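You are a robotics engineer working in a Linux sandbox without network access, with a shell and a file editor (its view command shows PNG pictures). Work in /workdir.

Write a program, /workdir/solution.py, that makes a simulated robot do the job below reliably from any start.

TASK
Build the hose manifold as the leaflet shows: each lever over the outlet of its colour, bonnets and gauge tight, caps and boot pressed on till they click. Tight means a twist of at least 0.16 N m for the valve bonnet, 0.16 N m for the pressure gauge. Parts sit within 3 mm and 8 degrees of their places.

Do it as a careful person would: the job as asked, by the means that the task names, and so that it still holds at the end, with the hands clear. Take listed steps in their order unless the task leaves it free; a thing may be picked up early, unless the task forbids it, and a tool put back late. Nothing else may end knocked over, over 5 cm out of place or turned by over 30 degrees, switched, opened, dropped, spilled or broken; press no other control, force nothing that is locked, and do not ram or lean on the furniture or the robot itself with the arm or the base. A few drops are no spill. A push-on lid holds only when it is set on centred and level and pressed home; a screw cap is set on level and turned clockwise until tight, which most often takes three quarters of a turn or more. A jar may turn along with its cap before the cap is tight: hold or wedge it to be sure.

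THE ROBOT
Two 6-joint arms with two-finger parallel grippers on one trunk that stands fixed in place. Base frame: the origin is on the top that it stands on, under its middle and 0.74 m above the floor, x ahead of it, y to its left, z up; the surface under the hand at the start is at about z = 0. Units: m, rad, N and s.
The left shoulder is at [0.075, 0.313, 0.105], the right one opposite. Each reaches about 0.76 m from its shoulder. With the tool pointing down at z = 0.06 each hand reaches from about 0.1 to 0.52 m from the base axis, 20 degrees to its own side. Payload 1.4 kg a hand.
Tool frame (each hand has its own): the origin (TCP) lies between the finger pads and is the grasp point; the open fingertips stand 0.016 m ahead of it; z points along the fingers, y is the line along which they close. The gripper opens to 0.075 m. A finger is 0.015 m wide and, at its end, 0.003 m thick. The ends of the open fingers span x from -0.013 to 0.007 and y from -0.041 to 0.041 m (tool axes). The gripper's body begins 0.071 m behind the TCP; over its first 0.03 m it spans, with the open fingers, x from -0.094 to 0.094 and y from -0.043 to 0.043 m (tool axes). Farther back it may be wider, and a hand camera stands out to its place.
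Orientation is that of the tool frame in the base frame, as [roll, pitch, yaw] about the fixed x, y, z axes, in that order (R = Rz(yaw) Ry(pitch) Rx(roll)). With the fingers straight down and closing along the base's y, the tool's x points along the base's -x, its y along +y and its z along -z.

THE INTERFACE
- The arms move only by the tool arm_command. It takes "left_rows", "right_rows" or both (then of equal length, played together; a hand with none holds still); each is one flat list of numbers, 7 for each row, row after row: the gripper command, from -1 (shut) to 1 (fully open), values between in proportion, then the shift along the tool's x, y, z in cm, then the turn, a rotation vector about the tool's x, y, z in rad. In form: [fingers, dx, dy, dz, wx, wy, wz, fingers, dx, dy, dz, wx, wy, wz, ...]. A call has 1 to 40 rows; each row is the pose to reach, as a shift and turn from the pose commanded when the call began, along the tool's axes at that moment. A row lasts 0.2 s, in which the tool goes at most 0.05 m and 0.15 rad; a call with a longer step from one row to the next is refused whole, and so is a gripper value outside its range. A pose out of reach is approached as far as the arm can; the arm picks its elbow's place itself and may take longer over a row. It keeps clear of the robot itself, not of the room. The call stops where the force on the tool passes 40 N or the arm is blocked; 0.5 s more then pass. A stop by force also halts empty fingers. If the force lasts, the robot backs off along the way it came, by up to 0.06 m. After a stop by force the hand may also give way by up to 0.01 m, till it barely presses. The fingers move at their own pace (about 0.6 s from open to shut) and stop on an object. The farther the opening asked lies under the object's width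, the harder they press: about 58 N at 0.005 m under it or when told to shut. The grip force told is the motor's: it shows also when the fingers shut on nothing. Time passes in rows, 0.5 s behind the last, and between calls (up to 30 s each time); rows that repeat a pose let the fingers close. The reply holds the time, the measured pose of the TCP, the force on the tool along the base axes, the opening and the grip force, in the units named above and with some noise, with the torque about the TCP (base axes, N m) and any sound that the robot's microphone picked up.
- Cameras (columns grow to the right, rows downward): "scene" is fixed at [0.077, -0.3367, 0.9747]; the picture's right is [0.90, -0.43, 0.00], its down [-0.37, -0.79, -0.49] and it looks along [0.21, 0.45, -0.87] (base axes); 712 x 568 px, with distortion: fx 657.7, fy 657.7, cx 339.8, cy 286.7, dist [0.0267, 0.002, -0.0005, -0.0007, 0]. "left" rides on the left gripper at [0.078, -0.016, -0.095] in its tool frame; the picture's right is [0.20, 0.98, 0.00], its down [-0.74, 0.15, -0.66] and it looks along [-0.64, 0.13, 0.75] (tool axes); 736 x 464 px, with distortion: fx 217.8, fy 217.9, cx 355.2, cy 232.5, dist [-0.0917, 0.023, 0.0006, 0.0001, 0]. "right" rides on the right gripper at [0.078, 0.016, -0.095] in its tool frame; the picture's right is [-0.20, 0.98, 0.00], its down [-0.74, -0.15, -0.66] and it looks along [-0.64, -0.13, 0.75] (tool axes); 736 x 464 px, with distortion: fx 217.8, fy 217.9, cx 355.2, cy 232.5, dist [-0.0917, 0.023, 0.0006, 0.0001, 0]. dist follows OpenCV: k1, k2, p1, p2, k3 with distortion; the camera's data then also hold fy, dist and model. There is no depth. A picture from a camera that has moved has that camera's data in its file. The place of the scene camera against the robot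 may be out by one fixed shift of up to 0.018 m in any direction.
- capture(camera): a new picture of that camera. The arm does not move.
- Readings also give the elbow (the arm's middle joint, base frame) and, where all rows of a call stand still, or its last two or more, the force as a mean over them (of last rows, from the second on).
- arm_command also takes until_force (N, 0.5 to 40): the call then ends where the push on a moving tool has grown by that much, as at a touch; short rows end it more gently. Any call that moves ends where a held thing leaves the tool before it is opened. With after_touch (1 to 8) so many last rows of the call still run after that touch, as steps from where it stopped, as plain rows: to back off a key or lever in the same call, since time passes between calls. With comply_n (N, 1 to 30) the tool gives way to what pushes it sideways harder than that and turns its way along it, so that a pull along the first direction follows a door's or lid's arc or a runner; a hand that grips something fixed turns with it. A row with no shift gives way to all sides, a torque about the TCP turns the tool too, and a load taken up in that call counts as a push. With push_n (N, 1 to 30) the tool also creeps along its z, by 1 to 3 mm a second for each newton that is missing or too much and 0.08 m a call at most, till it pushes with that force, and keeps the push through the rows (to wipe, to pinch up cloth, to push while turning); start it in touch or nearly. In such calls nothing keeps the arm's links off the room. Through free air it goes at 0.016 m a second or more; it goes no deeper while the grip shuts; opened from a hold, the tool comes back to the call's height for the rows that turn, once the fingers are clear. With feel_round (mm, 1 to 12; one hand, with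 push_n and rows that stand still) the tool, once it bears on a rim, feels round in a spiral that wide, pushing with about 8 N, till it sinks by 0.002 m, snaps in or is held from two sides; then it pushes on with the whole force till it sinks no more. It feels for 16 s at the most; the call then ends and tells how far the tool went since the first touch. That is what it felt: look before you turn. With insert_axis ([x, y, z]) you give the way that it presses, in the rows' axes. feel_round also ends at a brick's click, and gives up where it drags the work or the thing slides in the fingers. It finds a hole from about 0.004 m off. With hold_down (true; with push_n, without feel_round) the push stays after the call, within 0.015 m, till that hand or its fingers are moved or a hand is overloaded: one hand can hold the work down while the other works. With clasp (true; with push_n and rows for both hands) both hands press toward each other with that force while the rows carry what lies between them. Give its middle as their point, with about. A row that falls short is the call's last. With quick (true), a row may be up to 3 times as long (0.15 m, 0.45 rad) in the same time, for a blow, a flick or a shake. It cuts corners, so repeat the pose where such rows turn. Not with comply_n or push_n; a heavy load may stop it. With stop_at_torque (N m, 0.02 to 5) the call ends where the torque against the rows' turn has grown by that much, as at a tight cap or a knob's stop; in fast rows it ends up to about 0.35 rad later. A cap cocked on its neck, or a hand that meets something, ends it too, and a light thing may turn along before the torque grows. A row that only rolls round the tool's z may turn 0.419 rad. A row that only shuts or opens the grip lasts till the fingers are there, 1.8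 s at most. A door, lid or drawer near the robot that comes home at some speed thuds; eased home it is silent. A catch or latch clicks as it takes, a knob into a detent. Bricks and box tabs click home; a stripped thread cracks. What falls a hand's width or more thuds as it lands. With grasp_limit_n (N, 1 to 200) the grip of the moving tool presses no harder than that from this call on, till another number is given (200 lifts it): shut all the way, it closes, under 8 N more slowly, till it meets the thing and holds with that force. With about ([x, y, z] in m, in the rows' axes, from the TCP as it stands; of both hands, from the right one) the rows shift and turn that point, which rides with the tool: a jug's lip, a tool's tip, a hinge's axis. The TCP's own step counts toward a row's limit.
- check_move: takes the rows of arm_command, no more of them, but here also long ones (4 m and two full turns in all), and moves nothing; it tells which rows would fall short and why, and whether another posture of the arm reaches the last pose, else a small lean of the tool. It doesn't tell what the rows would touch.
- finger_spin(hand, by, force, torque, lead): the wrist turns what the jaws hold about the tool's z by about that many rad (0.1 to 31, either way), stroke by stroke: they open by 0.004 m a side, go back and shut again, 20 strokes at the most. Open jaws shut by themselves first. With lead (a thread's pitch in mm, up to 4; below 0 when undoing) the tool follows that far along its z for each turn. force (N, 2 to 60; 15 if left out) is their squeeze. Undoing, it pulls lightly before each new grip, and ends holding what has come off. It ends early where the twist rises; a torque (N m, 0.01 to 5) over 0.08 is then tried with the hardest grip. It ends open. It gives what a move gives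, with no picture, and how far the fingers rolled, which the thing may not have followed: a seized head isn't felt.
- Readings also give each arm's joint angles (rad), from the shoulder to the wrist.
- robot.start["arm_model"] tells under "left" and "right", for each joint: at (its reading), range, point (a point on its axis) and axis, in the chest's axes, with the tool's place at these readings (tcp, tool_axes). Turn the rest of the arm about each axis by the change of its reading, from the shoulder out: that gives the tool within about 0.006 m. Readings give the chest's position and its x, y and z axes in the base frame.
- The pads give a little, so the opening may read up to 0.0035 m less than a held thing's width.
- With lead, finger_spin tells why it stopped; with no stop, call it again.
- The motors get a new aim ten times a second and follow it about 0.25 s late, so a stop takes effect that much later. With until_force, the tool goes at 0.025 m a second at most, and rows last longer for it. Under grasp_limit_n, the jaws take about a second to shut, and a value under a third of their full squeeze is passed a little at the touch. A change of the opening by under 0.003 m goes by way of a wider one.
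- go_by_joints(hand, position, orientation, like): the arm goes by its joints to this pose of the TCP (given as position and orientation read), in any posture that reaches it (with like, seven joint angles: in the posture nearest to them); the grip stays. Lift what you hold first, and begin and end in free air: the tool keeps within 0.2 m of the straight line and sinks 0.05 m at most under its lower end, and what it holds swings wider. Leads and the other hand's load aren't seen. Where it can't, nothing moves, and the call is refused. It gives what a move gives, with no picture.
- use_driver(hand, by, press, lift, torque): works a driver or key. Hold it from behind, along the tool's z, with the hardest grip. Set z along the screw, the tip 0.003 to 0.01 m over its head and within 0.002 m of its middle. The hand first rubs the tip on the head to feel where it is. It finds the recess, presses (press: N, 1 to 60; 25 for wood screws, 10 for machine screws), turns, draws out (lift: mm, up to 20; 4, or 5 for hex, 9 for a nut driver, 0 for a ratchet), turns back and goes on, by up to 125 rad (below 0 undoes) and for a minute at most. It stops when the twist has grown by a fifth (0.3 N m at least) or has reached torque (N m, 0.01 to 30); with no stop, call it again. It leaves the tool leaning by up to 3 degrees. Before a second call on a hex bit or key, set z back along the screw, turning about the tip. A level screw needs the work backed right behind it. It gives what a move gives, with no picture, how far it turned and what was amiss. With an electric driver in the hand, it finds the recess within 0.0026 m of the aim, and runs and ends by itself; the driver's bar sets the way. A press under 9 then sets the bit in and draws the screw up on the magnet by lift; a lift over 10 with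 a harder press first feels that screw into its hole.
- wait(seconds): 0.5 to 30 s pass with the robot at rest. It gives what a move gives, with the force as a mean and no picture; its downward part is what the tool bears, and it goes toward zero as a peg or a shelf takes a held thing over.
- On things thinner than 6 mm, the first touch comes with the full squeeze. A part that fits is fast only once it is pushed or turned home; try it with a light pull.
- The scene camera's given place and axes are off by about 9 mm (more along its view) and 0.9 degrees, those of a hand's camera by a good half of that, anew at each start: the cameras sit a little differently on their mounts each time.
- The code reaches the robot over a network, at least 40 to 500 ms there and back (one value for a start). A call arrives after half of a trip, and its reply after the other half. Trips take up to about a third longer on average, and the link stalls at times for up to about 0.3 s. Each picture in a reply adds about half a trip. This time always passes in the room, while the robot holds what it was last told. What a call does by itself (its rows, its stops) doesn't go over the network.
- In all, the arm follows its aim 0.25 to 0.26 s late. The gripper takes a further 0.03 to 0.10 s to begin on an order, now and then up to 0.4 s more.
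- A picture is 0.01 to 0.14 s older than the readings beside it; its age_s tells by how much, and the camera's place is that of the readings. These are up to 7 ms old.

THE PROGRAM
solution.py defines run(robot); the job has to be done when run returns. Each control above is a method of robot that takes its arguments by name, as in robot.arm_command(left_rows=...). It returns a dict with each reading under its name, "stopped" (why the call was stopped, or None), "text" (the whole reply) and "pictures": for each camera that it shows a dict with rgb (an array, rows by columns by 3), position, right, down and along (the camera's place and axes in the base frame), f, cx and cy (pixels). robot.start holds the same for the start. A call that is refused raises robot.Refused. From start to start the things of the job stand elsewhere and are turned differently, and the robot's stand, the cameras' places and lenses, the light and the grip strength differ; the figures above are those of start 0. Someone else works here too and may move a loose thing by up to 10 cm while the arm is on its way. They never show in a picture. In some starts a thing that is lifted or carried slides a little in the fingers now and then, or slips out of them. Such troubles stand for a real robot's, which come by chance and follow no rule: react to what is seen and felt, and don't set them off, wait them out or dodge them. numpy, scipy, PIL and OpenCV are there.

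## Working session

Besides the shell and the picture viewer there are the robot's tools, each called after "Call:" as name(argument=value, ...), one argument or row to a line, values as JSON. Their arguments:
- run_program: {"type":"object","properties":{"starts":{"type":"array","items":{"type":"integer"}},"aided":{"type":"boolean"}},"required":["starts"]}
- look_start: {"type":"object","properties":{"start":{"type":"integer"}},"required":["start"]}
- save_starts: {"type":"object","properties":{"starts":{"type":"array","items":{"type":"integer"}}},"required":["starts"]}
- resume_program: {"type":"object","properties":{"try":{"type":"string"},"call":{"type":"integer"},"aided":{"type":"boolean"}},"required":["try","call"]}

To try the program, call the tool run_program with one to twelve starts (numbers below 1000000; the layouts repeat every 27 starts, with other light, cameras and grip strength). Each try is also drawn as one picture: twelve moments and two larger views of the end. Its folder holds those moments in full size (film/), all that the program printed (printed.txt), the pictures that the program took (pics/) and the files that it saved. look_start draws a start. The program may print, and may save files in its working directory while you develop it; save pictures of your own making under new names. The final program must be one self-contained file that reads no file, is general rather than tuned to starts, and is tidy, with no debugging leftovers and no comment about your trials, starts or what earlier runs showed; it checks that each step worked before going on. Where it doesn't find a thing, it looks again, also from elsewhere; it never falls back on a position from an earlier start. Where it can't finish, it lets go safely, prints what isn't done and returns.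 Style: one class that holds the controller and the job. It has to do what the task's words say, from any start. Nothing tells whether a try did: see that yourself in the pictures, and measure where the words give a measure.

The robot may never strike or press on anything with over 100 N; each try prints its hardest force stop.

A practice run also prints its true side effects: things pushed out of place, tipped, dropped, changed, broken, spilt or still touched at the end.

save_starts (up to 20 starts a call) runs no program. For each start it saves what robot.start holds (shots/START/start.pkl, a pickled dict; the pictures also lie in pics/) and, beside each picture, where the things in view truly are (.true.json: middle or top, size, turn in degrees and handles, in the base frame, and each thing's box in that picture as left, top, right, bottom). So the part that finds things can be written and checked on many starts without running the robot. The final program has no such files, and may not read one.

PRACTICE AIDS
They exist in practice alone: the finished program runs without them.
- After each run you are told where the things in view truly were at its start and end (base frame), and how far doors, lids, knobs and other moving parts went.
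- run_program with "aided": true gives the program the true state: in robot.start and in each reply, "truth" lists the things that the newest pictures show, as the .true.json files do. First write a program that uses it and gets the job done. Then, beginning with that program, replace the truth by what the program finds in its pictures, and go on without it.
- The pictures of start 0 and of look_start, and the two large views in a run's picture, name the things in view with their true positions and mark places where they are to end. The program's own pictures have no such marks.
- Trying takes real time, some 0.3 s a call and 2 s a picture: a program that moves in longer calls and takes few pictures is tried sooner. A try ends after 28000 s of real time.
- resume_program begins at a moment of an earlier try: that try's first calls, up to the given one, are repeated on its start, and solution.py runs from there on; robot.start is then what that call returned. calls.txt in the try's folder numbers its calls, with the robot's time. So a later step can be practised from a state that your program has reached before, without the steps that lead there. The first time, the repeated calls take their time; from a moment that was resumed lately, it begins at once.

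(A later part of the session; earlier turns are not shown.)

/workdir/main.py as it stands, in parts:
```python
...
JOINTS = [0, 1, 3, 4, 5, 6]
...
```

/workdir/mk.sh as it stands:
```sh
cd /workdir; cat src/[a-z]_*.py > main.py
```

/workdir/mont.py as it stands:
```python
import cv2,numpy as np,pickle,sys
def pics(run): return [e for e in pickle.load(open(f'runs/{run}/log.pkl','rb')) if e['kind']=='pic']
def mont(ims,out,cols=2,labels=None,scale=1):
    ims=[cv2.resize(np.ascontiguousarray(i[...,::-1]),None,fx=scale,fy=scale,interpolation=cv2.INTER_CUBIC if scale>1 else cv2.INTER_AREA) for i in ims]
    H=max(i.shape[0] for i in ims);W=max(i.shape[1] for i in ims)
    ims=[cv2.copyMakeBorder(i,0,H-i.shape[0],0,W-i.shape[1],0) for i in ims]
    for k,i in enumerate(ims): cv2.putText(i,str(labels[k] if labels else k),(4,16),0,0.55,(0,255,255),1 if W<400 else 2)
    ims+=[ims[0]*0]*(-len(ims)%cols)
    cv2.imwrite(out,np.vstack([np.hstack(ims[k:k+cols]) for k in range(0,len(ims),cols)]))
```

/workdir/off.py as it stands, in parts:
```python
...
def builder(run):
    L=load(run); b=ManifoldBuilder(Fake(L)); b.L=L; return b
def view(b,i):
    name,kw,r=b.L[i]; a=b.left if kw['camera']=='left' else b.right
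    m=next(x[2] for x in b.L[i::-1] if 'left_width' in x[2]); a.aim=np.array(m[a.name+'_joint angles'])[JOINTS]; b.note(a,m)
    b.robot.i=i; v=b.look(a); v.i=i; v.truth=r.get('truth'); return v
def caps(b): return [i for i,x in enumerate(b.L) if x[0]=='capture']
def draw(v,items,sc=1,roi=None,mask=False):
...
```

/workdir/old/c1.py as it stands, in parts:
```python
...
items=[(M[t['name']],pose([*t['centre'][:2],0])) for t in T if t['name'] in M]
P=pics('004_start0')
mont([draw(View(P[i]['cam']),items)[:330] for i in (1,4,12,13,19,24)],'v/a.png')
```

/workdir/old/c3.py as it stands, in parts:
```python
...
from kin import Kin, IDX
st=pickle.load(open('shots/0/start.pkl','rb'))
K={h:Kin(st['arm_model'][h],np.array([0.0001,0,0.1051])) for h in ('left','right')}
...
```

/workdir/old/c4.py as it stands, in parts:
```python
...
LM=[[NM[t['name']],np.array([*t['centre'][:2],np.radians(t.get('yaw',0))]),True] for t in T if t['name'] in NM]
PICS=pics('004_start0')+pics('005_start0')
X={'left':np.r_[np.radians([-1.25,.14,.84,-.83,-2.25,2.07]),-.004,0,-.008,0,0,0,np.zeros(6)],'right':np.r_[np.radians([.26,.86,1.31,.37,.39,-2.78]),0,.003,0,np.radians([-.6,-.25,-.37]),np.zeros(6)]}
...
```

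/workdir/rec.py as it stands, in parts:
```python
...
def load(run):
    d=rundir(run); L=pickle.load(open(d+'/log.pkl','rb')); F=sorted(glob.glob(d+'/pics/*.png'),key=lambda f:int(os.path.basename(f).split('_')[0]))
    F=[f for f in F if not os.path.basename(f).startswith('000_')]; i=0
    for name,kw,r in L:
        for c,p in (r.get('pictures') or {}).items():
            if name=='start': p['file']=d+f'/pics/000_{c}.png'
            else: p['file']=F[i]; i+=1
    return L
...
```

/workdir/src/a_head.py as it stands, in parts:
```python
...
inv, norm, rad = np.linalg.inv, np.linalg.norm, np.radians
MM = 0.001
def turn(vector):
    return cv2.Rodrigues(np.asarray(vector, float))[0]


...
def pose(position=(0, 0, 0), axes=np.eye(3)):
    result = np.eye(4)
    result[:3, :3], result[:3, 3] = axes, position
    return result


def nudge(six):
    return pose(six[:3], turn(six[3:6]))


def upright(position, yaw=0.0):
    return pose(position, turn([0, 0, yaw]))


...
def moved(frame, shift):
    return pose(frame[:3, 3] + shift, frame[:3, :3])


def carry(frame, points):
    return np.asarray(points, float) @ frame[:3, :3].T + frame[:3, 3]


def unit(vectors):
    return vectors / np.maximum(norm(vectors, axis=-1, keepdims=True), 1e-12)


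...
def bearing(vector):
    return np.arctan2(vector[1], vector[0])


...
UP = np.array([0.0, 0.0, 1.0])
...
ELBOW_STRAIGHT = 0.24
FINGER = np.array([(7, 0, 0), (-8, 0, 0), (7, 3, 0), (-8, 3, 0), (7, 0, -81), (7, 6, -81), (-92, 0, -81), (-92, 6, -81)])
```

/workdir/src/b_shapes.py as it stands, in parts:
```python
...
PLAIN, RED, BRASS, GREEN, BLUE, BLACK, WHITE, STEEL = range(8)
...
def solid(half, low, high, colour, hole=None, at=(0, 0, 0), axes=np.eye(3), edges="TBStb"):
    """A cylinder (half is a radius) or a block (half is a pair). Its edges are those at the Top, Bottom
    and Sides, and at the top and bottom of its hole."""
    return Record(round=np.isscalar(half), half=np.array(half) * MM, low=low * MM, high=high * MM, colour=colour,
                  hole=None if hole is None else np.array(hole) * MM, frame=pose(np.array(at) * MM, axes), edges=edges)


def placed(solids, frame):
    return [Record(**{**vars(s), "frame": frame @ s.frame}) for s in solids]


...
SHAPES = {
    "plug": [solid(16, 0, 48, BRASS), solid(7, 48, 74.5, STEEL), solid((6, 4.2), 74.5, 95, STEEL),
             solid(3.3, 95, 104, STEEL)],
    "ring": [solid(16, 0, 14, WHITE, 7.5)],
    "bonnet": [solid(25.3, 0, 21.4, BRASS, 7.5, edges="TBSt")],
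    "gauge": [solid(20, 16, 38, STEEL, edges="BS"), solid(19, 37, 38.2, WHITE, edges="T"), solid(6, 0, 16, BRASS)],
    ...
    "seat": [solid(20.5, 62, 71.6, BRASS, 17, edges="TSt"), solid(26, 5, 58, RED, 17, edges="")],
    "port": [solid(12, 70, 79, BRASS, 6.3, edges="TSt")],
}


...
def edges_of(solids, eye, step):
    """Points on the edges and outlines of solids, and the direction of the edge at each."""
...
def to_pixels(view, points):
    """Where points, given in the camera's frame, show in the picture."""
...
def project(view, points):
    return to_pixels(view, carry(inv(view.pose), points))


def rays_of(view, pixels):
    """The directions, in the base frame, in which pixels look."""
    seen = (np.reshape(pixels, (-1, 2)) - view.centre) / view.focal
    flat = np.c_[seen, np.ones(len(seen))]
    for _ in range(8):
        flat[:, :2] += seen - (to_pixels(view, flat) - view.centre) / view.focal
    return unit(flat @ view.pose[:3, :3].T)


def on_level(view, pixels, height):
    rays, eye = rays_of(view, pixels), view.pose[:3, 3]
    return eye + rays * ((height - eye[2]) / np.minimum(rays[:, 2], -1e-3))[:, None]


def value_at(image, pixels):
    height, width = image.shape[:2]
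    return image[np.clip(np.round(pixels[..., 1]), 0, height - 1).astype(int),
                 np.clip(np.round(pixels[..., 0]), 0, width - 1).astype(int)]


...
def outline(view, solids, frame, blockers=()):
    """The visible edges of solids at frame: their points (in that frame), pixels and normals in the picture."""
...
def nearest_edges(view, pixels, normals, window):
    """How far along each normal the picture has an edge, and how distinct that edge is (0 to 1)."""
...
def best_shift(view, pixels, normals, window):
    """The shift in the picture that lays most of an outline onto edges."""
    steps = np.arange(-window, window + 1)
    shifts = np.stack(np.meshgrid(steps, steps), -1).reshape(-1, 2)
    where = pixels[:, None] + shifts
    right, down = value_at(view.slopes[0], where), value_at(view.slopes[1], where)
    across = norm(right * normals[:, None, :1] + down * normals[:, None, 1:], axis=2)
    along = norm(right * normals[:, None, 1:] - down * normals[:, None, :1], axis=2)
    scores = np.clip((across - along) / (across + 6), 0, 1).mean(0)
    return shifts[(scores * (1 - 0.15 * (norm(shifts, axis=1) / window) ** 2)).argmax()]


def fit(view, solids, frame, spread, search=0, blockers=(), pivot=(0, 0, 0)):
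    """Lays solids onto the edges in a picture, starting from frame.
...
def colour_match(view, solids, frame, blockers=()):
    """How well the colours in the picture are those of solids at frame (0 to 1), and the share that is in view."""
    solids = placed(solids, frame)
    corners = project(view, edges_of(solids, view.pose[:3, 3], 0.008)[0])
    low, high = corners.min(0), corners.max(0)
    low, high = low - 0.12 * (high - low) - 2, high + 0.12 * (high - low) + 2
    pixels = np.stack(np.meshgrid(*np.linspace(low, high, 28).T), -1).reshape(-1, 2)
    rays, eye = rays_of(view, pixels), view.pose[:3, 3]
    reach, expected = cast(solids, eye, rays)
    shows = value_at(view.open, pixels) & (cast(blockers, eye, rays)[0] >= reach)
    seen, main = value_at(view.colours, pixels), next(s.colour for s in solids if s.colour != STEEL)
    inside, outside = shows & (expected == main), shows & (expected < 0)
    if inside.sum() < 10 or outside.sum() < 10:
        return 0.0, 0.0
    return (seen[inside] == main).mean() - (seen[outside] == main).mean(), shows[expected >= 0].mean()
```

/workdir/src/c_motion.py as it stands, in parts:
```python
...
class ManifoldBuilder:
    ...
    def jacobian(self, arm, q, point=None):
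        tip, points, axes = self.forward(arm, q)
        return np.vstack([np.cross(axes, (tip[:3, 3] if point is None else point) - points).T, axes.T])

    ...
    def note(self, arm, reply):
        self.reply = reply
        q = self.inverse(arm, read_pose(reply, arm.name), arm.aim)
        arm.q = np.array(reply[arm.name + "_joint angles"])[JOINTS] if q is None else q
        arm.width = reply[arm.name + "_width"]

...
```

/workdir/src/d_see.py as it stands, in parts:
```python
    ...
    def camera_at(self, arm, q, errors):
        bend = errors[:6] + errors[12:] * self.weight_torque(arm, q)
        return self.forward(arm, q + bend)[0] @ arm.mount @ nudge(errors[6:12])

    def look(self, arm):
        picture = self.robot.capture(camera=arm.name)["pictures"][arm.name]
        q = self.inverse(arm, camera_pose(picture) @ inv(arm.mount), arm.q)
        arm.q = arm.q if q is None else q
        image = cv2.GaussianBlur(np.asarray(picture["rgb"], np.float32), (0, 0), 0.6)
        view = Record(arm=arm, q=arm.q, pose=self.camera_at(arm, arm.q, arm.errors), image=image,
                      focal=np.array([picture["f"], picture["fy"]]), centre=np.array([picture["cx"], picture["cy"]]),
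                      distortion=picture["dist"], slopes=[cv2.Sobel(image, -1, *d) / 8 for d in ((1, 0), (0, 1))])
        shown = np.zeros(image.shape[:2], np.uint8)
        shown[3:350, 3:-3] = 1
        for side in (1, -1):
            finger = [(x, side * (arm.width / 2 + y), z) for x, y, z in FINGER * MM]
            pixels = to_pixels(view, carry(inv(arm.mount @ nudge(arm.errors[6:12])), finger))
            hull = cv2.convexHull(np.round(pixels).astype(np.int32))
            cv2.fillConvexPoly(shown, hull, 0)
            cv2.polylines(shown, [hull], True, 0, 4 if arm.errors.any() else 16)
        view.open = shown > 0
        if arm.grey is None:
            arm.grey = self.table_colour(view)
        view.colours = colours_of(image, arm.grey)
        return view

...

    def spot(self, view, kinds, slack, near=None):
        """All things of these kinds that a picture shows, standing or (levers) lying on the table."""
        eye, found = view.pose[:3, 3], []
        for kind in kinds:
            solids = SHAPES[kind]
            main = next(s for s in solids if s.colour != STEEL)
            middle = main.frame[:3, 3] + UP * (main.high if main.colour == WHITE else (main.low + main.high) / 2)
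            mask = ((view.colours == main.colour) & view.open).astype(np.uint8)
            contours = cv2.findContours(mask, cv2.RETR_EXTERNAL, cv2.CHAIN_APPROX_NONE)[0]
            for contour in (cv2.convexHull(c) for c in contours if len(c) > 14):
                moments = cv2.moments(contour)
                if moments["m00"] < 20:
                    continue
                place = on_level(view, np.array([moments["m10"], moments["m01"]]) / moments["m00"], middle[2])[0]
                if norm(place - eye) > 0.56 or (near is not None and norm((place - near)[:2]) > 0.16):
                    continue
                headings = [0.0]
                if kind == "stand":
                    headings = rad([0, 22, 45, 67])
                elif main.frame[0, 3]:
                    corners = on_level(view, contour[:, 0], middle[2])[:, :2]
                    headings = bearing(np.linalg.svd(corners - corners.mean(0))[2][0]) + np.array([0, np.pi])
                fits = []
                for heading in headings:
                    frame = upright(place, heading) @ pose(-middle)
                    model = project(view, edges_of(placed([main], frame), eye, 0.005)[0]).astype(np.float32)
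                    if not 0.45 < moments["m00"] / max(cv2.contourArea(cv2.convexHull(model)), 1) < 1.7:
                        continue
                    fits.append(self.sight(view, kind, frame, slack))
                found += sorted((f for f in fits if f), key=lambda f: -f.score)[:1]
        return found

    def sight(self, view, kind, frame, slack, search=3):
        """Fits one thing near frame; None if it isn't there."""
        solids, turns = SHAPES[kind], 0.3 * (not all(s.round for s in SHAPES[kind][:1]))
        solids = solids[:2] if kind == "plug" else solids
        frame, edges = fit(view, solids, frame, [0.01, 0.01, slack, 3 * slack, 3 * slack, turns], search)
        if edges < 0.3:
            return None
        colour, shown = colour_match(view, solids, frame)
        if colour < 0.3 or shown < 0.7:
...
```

View /workdir/v/a.png

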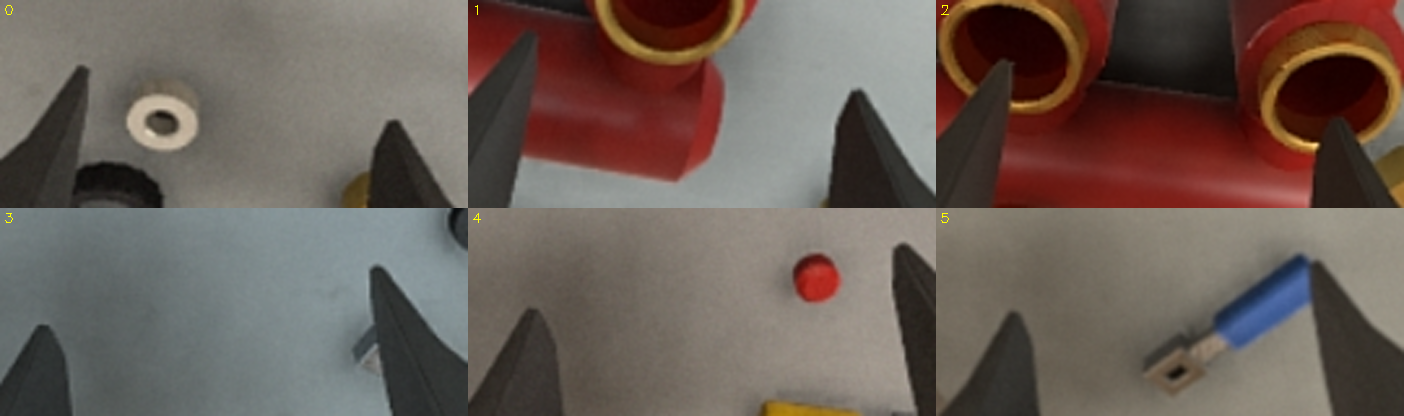

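```bash
cd /workdir; python3 - <<'EOF'
s=open('src/d_see.py').read()
s=s[:s.index('    def spot(')]
s+='''    def spot(self, view, kinds, slack, near=None):
        """The things of these kinds that a picture shows; slack is how far the camera's height may be off."""
        found = []
        for colour in {main_solid(kind).colour for kind in kinds}:
            mask = ((view.colours == colour) & view.open).astype(np.uint8)
            for contour in cv2.findContours(mask, cv2.RETR_EXTERNAL, cv2.CHAIN_APPROX_NONE)[0]:
                hull = cv2.convexHull(contour)
                if cv2.contourArea(hull) < 25:
                    continue
                sightings = [self.sight(view, kind, frame, slack) for kind in SHAPES if main_solid(kind).colour == colour
                             for frame in self.guesses(view, kind, hull, near)]
                best = max(filter(None, sightings), key=lambda s: s.score, default=None)
                if best and best.kind in kinds:
                    found.append(best)
        return found

    def guesses(self, view, kind, hull, near):
        """The ways in which a thing could rest so as to show as this patch of colour."""
        moments, eye, main = cv2.moments(hull), view.pose[:3, 3], main_solid(kind)
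        pixel = np.array([moments["m10"], moments["m01"]]) / moments["m00"]
        for rest, headings in RESTS.get(kind, STANDING):
            middle = carry(rest, middle_of(kind))
            place = on_level(view, pixel, middle[2])[0]
            if norm(place - eye) > 0.58 or (near is not None and norm((place - near)[:2]) > 0.15):
                continue
            ranked = []
            for heading in headings:
                frame = upright(place, heading) @ pose(-middle) @ rest
                if main.colour == WHITE and frame[:3, 2] @ unit(eye - place) < 0.2:
                    continue
                shape = placed([Record(**{**vars(main), "edges": "T" if main.colour == WHITE else "TB"})], frame)
                model = cv2.convexHull(project(view, edges_of(shape, eye, 0.005)[0]).astype(np.float32))
                common, area = cv2.intersectConvexConvex(model, hull.astype(np.float32))[0], cv2.contourArea(model)
                ranked.append((common / (area + moments["m00"] - common), frame))
            yield from (frame for overlap, frame in sorted(ranked, key=lambda r: -r[0])[:2] if overlap > 0.5)

    def sight(self, view, kind, frame, slack, search=3):
        """Fits one thing near frame; None if it isn't there."""
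        solids = SHAPES[kind][:2] if kind == "plug" else SHAPES[kind]
        turns = 0.2 if frame[2, 2] < 0.95 or not solids[0].round else 0
        frame, edges = fit(view, solids, frame, [0.01, 0.01, slack, 3 * slack, 3 * slack, turns], search,
                           pivot=middle_of(kind))
        colour, shown = colour_match(view, solids, frame) if edges > 0.35 else (0, 0)
        if colour < 0.35 or shown < 0.7:
            return None
        middle = carry(frame, middle_of(kind))
        return Record(kind=kind, view=view, frame=frame, pixel=project(view, middle),
                      score=edges * min(colour + 0.2, 1), distance=norm(middle - view.pose[:3, 3]))

    def resting_frame(self, sighting):
        """Where a sighted thing rests, given that it rests on the table."""
        kind, frame = sighting.kind, sighting.frame
        rest = min((rest for rest, _ in RESTS.get(kind, STANDING)), key=lambda r: abs(r[2, 2] - frame[2, 2]))
        middle = carry(rest, middle_of(kind))
        heading = bearing((frame @ inv(rest))[:3, 0])
        return upright(on_level(sighting.view, sighting.pixel, middle[2])[0], heading) @ pose(-middle) @ rest

    def gather(self, sightings, gate):
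        """Groups sightings into things."""
        things = []
        for sighting in sorted(sightings, key=lambda s: s.distance / s.score):
            frame = self.resting_frame(sighting)
            middle = carry(frame, middle_of(sighting.kind))
            same = [t for t in things if t.kind == sighting.kind and abs(t.middle[2] - middle[2]) < 1e-3
                    and all(s.view is not sighting.view for s in t.sightings)]
            thing = min(same, key=lambda t: norm(t.middle - middle), default=None)
            if thing and norm(thing.middle - middle) < gate * (sighting.distance / 0.3) ** 1.5:
                thing.sightings.append(sighting)
            else:
                things.append(Record(kind=sighting.kind, frame=frame, middle=middle, sightings=[sighting]))
        return things

    def fingertip_pixels(self, views):
        """Where the tips of the open fingers show; they are what stays dark in all pictures."""
        light = np.percentile([view.image.mean(2) for view in views], 70, axis=0).astype(np.float32)
        arm, tips = views[0].arm, []
        for x, y in np.round(to_pixels(views[0], carry(inv(arm.mount), OPEN_TIPS))).astype(int):
            patch = cv2.resize(light[y - 28:y + 36, x - 28:x + 28], None, fx=4, fy=4, interpolation=cv2.INTER_CUBIC)
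            dark = patch < (np.percentile(patch, 5) + np.median(patch[:100])) / 2
            labels = cv2.connectedComponents(dark.astype(np.uint8))[1]
            rows, columns = np.nonzero(labels == np.bincount(labels[-1], labels[-1] > 0).argmax())
            tips.append([(columns[rows < rows.min() + 10].mean() - 1.5) / 4 + x - 28, rows.min() / 4 - 0.5 + y - 28])
        return np.array(tips)

    def calibrate(self, things, views, tolerance):
        """Finds the errors of the joints and camera mounts that make all sightings of each thing agree."""
        things = [t for t in things if len(t.sightings) > 1]
        size = 36 + 2 * len(things)
        for _ in range(3):
            normal, pull = np.eye(size) * 100, np.zeros(size)

            def add(columns, jacobian, miss, weight):
                normal[np.ix_(columns, columns)] += weight * jacobian.T @ jacobian
                pull[columns] += weight * jacobian.T @ miss

            for view in views:
                view.varied = [inv(self.camera_at(view.arm, view.q, view.arm.errors + 1e-5 * e)) for e in np.eye(18)]
            for index, thing in enumerate(things):
                for s in thing.sightings:
                    pixel = project(s.view, thing.middle)
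                    varied = np.r_[to_pixels(s.view, np.array([carry(v, thing.middle) for v in s.view.varied])),
                                   project(s.view, thing.middle + 1e-5 * np.eye(3)[:2])]
                    columns = np.r_[np.arange(18) + 18 * (s.view.arm is self.right), 36 + 2 * index + np.arange(2)]
                    miss = s.pixel - pixel
                    add(columns, (varied - pixel).T / 1e-5, miss, s.score ** 2 / (1 + (norm(miss) / tolerance) ** 2))
            for index, arm in enumerate(self.arms):
                view, columns = next(v for v in views if v.arm is arm), np.arange(18) + 18 * index
                tips = [to_pixels(view, carry(inv(arm.mount @ nudge(arm.errors[6:12] + 1e-5 * e)), OPEN_TIPS)).ravel()
                        for e in np.eye(7)[:, 1:]]
                add(columns[6:12], (np.array(tips[1:]) - tips[0]).T / 1e-5, arm.tip_pixels.ravel() - tips[0], 2.0)
                add(columns, np.diag(1 / ERROR_SIZES), -arm.errors / ERROR_SIZES, 1.0)
            step = np.linalg.solve(normal, pull)
            for index, arm in enumerate(self.arms):
                arm.errors = arm.errors + step[18 * index:18 * index + 18]
            for thing, shift in zip(things, step[36:].reshape(-1, 2)):
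                thing.middle, thing.frame = thing.middle + [*shift, 0], moved(thing.frame, [*shift, 0])
            for view in views:
                view.pose = self.camera_at(view.arm, view.q, view.arm.errors)

    def map_table(self, views):
        """Calibrates the arms from these pictures and lists the things in them, the surest first."""
        sightings = [s for view in views for s in self.spot(view, SHAPES, 0.012) if s.score > 0.45]
        for gate, tolerance, distance in ((0.03, 10, 0.36), (0.02, 4, 0.45), (0.01, 2, 0.6)):
            things = self.gather([s for s in sightings if s.distance < distance], gate)
            self.calibrate(things, views, tolerance)
        sightings = [s for view in views for s in self.spot(view, SHAPES, 0.002) if s.score > 0.4]
        things = self.gather(sightings, 0.006)
        self.calibrate(things, views, 1.0)
        for thing in things:
            thing.support = sum(s.score ** 2 for s in thing.sightings)
        return sorted(things, key=lambda t: -t.support)
'''
open('src/d_see.py','w').write(s)
s=open('src/b_shapes.py').read()
s=s.replace('''    "port": [solid(12, 70, 79, BRASS, 6.3, edges="TSt")],
}
''','''    "port": [solid(12, 70, 79, BRASS, 6.3, edges="TSt"), solid(24, 5, 60, RED, edges="")],
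}


def leaning(angle, foot):
    """The pose of a round thing that has tipped over the edge of its foot."""
    return pose((0, 0, foot * MM * np.sin(rad(angle))), turn([0, rad(angle), 0]))


ALL_ROUND = rad(np.arange(0, 360, 12))
STANDING = [(np.eye(4), [0.0])]
RESTS = {"gauge": STANDING + [(leaning(49, 6), ALL_ROUND)], "plug": STANDING + [(leaning(90, 16), ALL_ROUND)],
         "stand": [(np.eye(4), ALL_ROUND[:8])], **{kind: [(np.eye(4), ALL_ROUND)] for kind in SHAPES if "lever" in kind}}


def main_solid(kind):
    return next(s for s in SHAPES[kind] if s.colour != STEEL)


def middle_of(kind):
    main = main_solid(kind)
    return main.frame[:3, 3] + UP * (main.high if main.colour == WHITE else (main.low + main.high) / 2)
''')
a=s.index('    seen, main = value_at(view.colours'); 
s=s[:a]+'''    seen, colours = value_at(view.colours, pixels), list(dict.fromkeys(s.colour for s in solids if s.colour != STEEL))
    inside, outside = [shows & (expected == colour) for colour in colours], shows & (expected < 0)
    if inside[0].sum() < 10 or outside.sum() < 10:
        return 0.0, 0.0
    right = min((seen[where] == colour).mean() for where, colour in zip(inside, colours) if where.sum() >= inside[0].sum())
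    return right - (seen[outside] == colours[0]).mean(), shows[expected >= 0].mean()
'''
open('src/b_shapes.py','w').write(s)
s=open('src/a_head.py').read()
s=s[:s.index('FINGER =')]+'''ERROR_SIZES = np.repeat([0.05, 0.005, 0.01, 0.003], [6, 3, 3, 6])  # joint offsets, camera shift and turn, sag per N m
# Corners of a finger in mm from the middle of the fingertips; y counts outward from its pad.
FINGER = np.array([(9, 0, 0), (-7, 0, 0), (9, 3, 0), (-7, 3, 0), (0, 30, -56), (9, 0, -81), (0, 20, -81),
                   (-92, 0, -81), (-92, 10, -81)])
OPEN_TIPS = np.array([(9.3, -38.9, 0), (9.3, 38.9, 0)]) * MM
'''
open('src/a_head.py','w').write(s)
EOF
sh mk.sh; cat > t1.py <<'EOF'
from off import *
NM={'gland ring':'ring','valve bonnet':'bonnet','spacer collar':'collar','stem cap':'cap','valve plug':'plug'}
def survey(run):
    b=builder(run); C=caps(b); view(b,C[15]); view(b,C[2]); V=[view(b,i) for i in C[:22]]
    for a in b.arms: a.tip_pixels=b.fingertip_pixels([v for v in V if v.arm is a])
    return b,V,b.map_table(V)
if __name__=='__main__':
  for run in sys.argv[1:]:
    t=time.time(); b,V,T=survey(run); print(run,'time %.0f'%(time.time()-t),[(np.degrees(a.errors[:6]).round(1).tolist(),(a.errors[6:9]*1000).round(1).tolist()) for a in b.arms])
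    tr={(NM[x['name']],*x['centre'][:2]) for v in V for x in v.truth or [] if x['name'] in NM}
    E=[min((t.middle[:2]-x[1:] for t in T if t.kind==x[0]),key=norm) for x in tr]
    print('  truth err',np.sort(norm(E,axis=1)*1000).round(1)[[0,len(E)//2,-2,-1]],'resid %.2f'%np.median([norm(project(s.view,t.middle)-s.pixel) for t in T if len(t.sightings)>1 for s in t.sightings]))
    print('  ',' | '.join(k[:3]+' '+' '.join('%.1f%s'%(t.support,'L'*int(t.frame[2,2]<.9)) for t in [t for t in T if t.kind==k][:(5 if k in('plug','ring','bonnet','collar','cap','seat') else 2)]) for k in SHAPES))
    for v in V: v.slopes=None
    pickle.dump(([a.errors for a in b.arms],[(t.kind,t.frame,t.support,[(s.view.i,s.frame,s.score,s.distance) for s in t.sightings]) for t in T]),open(f'/workdir/v/map{run}.pkl','wb'))
EOF
export OMP_NUM_THREADS=1 OPENBLAS_NUM_THREADS=1; (python3 t1.py 12.0 12.1 12.2 > v/o1 2>&1 & python3 t1.py 12.7 12.6 12.5 >v/o2 2>&1; wait); cat v/o1 v/o2
```

```text
12.0 time 47 [([-0.1, -0.5, -0.4, 0.7, -2.3, 2.8], [-3.1, -4.2, -5.2]), ([-0.6, -0.0, -0.6, 2.9, 0.3, -3.0], [4.0, -4.1, 4.0])]
  truth err [ 4.3  9.2 11.6 13.5] resid 0.58
   plu 3.7 2.4 1.5 0.2L | rin 2.3 1.7 1.5 0.2 | bon 5.2 4.6 4.4 | gau 0.8 | boo 5.0 | col 5.1 4.8 4.8 0.3 0.2 | gre 0.9 0.2 | yel 2.6 0.3 | blu 3.0 0.3 | cap 2.9 2.6 1.6 0.7 0.3 | sta 5.2 | sea 4.2 3.5 3.4 0.2 | por 1.3 0.3
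12.1 time 49 [([0.5, 0.3, -1.3, 0.2, 1.6, 1.8], [0.8, 0.8, 0.8]), ([-0.9, 1.4, -2.1, 1.8, -1.3, 1.9], [-6.0, -3.4, 14.7])]
  truth err [2.  4.2 4.8 5.4] resid 0.81
   plu 2.3 2.2 1.7 0.7L 0.3L | rin 2.6 1.6 1.2 | bon 6.3 3.5 2.5 | gau 0.6 0.2 | boo 6.2 | col 5.1 3.9 3.2 0.3 0.2 | gre 1.9 0.3 | yel 1.6 0.2 | blu 0.9 0.6 | cap 4.1 3.5 3.4 0.6 0.6 | sta 4.3 | sea 3.8 3.5 3.1 0.6 0.4 | por 1.3 0.6
12.2 time 41 [([-0.3, -0.0, -1.2, -0.9, -1.1, 2.5], [-3.1, -4.6, 3.6]), ([-0.4, 0.5, -1.3, -0.0, 0.4, 0.7], [-2.6, -0.5, -9.8])]
  truth err [4.7 7.8 8.9 9.1] resid 0.68
   plu 2.8 2.1 1.5 0.3L 0.2L | rin 2.1 1.9 1.4 | bon 4.4 3.3 2.5 0.4 | gau  | boo 3.1 | col 6.2 1.9 1.8 0.3 0.3 | gre 2.8 | yel 2.4 | blu 2.1 0.2 | cap 4.0 2.1 1.6 0.7 0.4 | sta 4.8 | sea 4.4 3.3 1.6 0.6 0.2 | por 2.0 0.2
/workdir/main.py:213: RuntimeWarning: overflow encountered in multiply
  gain = 1 + r * (k1 + r * (k2 + r * k3))
/workdir/main.py:212: RuntimeWarning: overflow encountered in multiply
  r = x * x + y * y
/workdir/main.py:213: RuntimeWarning: invalid value encountered in multiply
  gain = 1 + r * (k1 + r * (k2 + r * k3))
/workdir/main.py:214: RuntimeWarning: overflow encountered in multiply
  return np.stack([x * gain + 2 * p1 * x * y + p2 * (r + 2 * x * x),
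/workdir/main.py:215: RuntimeWarning: overflow encountered in multiply
  y * gain + p1 * (r + 2 * y * y) + 2 * p2 * x * y], -1) * view.focal + view.centre
/workdir/main.py:228: RuntimeWarning: invalid value encountered in matmul
  return unit(flat @ view.pose[:3, :3].T)
12.7 time 51 [([-1.2, -0.6, -0.5, -1.0, -2.1, -0.3], [0.1, -2.0, 0.3]), ([-0.1, -0.4, -0.8, -1.3, -1.1, -0.1], [2.5, -1.5, -10.4])]
  truth err [1.3 3.8 7.4 7.8] resid 0.76
   plu 2.1 1.6 1.3 0.3L 0.2L | rin 2.6 1.0 0.7 | bon 2.9 2.6 2.1 0.3 0.3 | gau 0.7L 0.2 | boo 2.5 | col 3.4 2.5 2.4 0.2 | gre 2.0 0.2 | yel 2.7 | blu 3.1 0.2 | cap 4.1 2.9 2.3 1.0 0.3 | sta 1.6 | sea 3.3 3.2 1.9 0.5 | por 1.5 0.3
12.6 time 41 [([-0.2, 0.3, -0.5, 2.7, -0.3, 0.2], [4.0, -6.4, 17.0]), ([0.1, 0.1, -0.4, 3.3, 1.0, 0.5], [0.3, 0.6, 4.1])]
  truth err [ 3.9 10.8 12.1 12.8] resid 0.70
   plu 2.0 1.6 0.7L 0.6 0.2L | rin 2.3 1.6 0.9 | bon 2.5 2.4 1.6 | gau 0.6 0.2L | boo 4.5 | col 5.6 3.9 3.1 0.2 0.2 | gre 1.3 0.4 | yel 1.3 0.5 | blu 3.0 | cap 3.1 2.9 1.6 0.6 0.4 | sta 4.3 | sea 2.3 1.3 1.1 | por 1.5 0.3
12.5 time 52 [([1.2, 0.7, -1.5, -1.7, 1.4, 0.7], [1.3, -2.0, 4.1]), ([-0.6, -0.1, -0.8, -0.2, 0.9, -2.6], [-1.3, 1.1, 9.8])]
  truth err [ 6.1 16.7 20.2 20.7] resid 0.56
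   plu 3.4 1.4 1.2 0.3L 0.3L | rin 2.0 1.6 1.5 | bon 3.6 3.4 2.6 0.2 | gau  | boo 1.7 | col 4.5 3.8 2.1 0.3 0.3 | gre 1.4 0.2 | yel 2.7 0.3 | blu 1.5 0.4 | cap 3.7 3.2 2.7 0.5 0.2 | sta 4.3 | sea 5.0 3.6 1.4 0.4 | por 1.9 0.4
```

```bash
cd /workdir; python3 - <<'EOF'
s=open('src/b_shapes.py').read()
s=s.replace('''    right, down = value_at(view.slopes[0], where), value_at(view.slopes[1], where)
''','''    right, down = ((value_at(view.image, where + e) - value_at(view.image, where - e)) / 2 for e in np.eye(2))
''')
s=s.replace("seen = (np.reshape(pixels, (-1, 2)) - view.centre) / view.focal","seen = np.clip((np.reshape(pixels, (-1, 2)) - view.centre) / view.focal, -1.8, 1.8)")
s=s.replace("        flat[:, :2] += seen - (to_pixels(view, flat) - view.centre) / view.focal","        flat[:, :2] += 0.7 * (seen - (to_pixels(view, flat) - view.centre) / view.focal)")
open('src/b_shapes.py','w').write(s)
s=open('src/d_see.py').read()
s=s.replace(', slopes=[cv2.Sobel(image, -1, *d) / 8 for d in ((1, 0), (0, 1))])',')')
open('src/d_see.py','w').write(s)
EOF
sh mk.sh; cat > shp.py <<'EOF'
from off import *
import mont as M
X,E,LM,G=pickle.load(open('c6.pkl','rb'))
b=ManifoldBuilder(Record(start=pickle.load(open('shots/0/start.pkl','rb'))))
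for a in b.arms: a.errors=X[a.name]*np.r_[np.ones(12),np.full(6,.1)]; a.grey=np.ones(3)
def oldviews(runs,E=None):
    V=[]
    for k,p in enumerate(sum((M.pics(r) for r in runs),[])):
        a=b.left if p['h']=='left' else b.right; a.aim=np.array(p['r'][a.name+'_joint angles'])[JOINTS]; b.note(a,p['r'])
        b.robot.capture=lambda camera:{'pictures':{camera:p['cam']}}; v=b.look(a); v.tag=p['tag']
        if E: v.pose=v.pose@nudge(E[k])
        V.append(v)
    return V
V=oldviews(['004_start0','005_start0'],E)
def fitshape(make,P,frames,free,maxd=0.26,its=(3,3,2,2,1.5,1.5),yaw=False):
    P=dict(P); obs=[]
    for T in frames:
        for v in V:
            if norm(v.pose[:3,3]-T[:3,3]-UP*make(Record(**P))[0].high)<maxd and len(outline(v,make(Record(**P)),T)[0])>40: obs.append([v,T])
    for w in its:
        H=np.eye(len(free))*.5; g=np.zeros(len(free)); S=make(Record(**P)); sc=[]
        for o in obs:
            v=o[0]; o[1],s=fit(v,S,o[1],[.002,.002,1e-4,0,0,.03*yaw],3 if w==3 else 0); sc.append(s)
            if s<.35: continue
            pts,px,n=outline(v,S,o[1]); d,c=nearest_edges(v,px,n,w); eye=carry(inv(o[1]),v.pose[:3,3])
            from scipy.spatial import cKDTree
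            J=[]; p0=edges_of(S,eye,.0003)[0]; i0=cKDTree(p0).query(pts)[1]
            for k in free:
                p1,t1=edges_of(make(Record(**{**P,k:P[k]+.03})),eye,.0003); i1=cKDTree(p1).query(p0[i0])[1]; dv=p1[i1]-p0[i0]; dv-=t1[i1]*(dv*t1[i1]).sum(1)[:,None]
                J.append(((project(v,carry(o[1],pts+dv))-px)*n).sum(1)/.03)
            for e in np.eye(3)[:2]: J.append(((project(v,carry(o[1],pts)+e*1e-3)-px)*n).sum(1))
            J=np.array(J).T; wt=c/(1+(d/(w/3))**2); A=J.T@(J*wt[:,None])+np.diag([0]*len(free)+[.3,.3]); bb=J.T@(d*wt); K=A[:-2,-2:]@inv(A[-2:,-2:])
            H+=A[:-2,:-2]-K@A[-2:,:-2]; g+=bb[:-2]-K@bb[-2:]
        for k,d in zip(free,np.linalg.solve(H,g)): P[k]+=d
    print({k:round(float(x),2) for k,x in P.items()},len(obs),np.round(np.percentile(sc,[10,50,90]),2))
    obs.sort(key=lambda o:norm(o[0].pose[:3,3]-o[1][:3,3])); return make(Record(**P)),obs
def lm(n): return [upright([l[0],l[1],0],l[2]) for k,l,_ in LM if k==n]
ims=[]
def show(S,obs,ks=(0,2),h=50):
    for k in ks:
        v,T=obs[k]; c=outline(v,S,T)[1]; c=(c.max(0)+c.min(0))/2; ims.append(draw(v,[(S,T)],170/h,(c[0]-h,c[1]-h,2*h,2*h)))
if __name__=='__main__':
    def go(make,P,fr,ks=(0,2),h=50,fixed=(),**kw): show(*fitshape(make,P,fr,[k for k in P if k not in fixed],**kw),ks,h)
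    go(lambda p:[solid((p.hx,p.hy),0,p.hh,STEEL,(p.sx,p.sy),edges='TBSt'),solid(((p.g0-p.hx)/2,p.ny),p.n0,p.n1,STEEL,at=((p.g0+p.hx)/2,0,0),edges='T'),solid(((p.g1-p.g0)/2,p.gy),p.z0,p.z1,GREEN,at=((p.g1+p.g0)/2,0,0),edges='TB')],
       dict(hx=13,hy=11.5,hh=16,sx=6.7,sy=4.3,ny=6,n0=3,n1=11,g0=35,g1=88,gy=9.5,z0=1,z1=12),lm('lever'),(0,1,2,4),75,yaw=True,fixed=('n0',))
    go(lambda p:[solid(p.r,p.z0,p.z1,STEEL,edges='BS'),solid(p.f,30,p.z1+.3,WHITE,edges='T')],dict(r=20.5,z0=16,z1=38,f=19),lm('gauge'))
    go(lambda p:[solid(p.r,0,p.h,BLACK,p.i,edges='TBSt')],dict(r=27,h=20,i=19.5),lm('boot'))
    B=upright([.4452,.1712,0],rad(3.4))
    go(lambda p:[solid(p.r,p.z0,p.z,BRASS,p.i,edges='TBSt')],dict(r=20.5,z0=60,z=71.6,i=17),[B@pose((0,y,0)) for y in (-.0926,0,.0926)],(0,6),maxd=.2)
    go(lambda p:[solid(p.r,p.z0,p.z,BRASS,p.i,edges='TSt')],dict(r=12,z0=70,z=79,i=6.3),[B@pose((.084,0,0))],h=35,fixed=('z0',))
    go(lambda p:[solid(p.r,0,p.h,RED,edges='TBS')],dict(r=9.5,h=12),lm('cap'),h=25)
    go(lambda p:[solid(p.r,0,p.h,BRASS),solid(p.s,p.h,p.sh,STEEL),solid((p.x,p.y),p.sh,p.xh,STEEL),solid(p.p,p.xh,p.ph,STEEL)],dict(r=16,h=48,s=7,sh=74.5,x=6,y=4.2,xh=95,p=3.3,ph=104),lm('plug'),(0,1),75,yaw=True)
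    mont(ims,cols=4)
EOF
python3 shp.py
```

```text
{'hx': 12.94, 'hy': 10.77, 'hh': 14.21, 'sx': 6.67, 'sy': 4.18, 'ny': 5.25, 'n0': 3.0, 'n1': 11.09, 'g0': 33.86, 'g1': 86.64, 'gy': 9.43, 'z0': 1.26, 'z1': 13.04} 24 [0.27 0.7  0.84]
{'r': 21.74, 'z0': 16.96, 'z1': 36.98, 'f': 19.73} 14 [0.65 0.74 0.83]
{'r': 27.08, 'h': 19.76, 'i': 19.58} 6 [0.81 0.82 0.88]
{'r': 20.41, 'z0': 61.15, 'z': 72.03, 'i': 16.59} 34 [0.65 0.8  0.87]
{'r': 13.08, 'z0': 70.0, 'z': 79.39, 'i': 6.36} 14 [0.86 0.9  0.95]
{'r': 9.46, 'h': 9.33} 17 [0.87 0.93 0.97]
{'r': 16.0, 'h': 47.48, 's': 7.03, 'sh': 73.94, 'x': 5.63, 'y': 3.82, 'xh': 95.08, 'p': 3.24, 'ph': 104.3} 14 [0.69 0.75 0.86]
```

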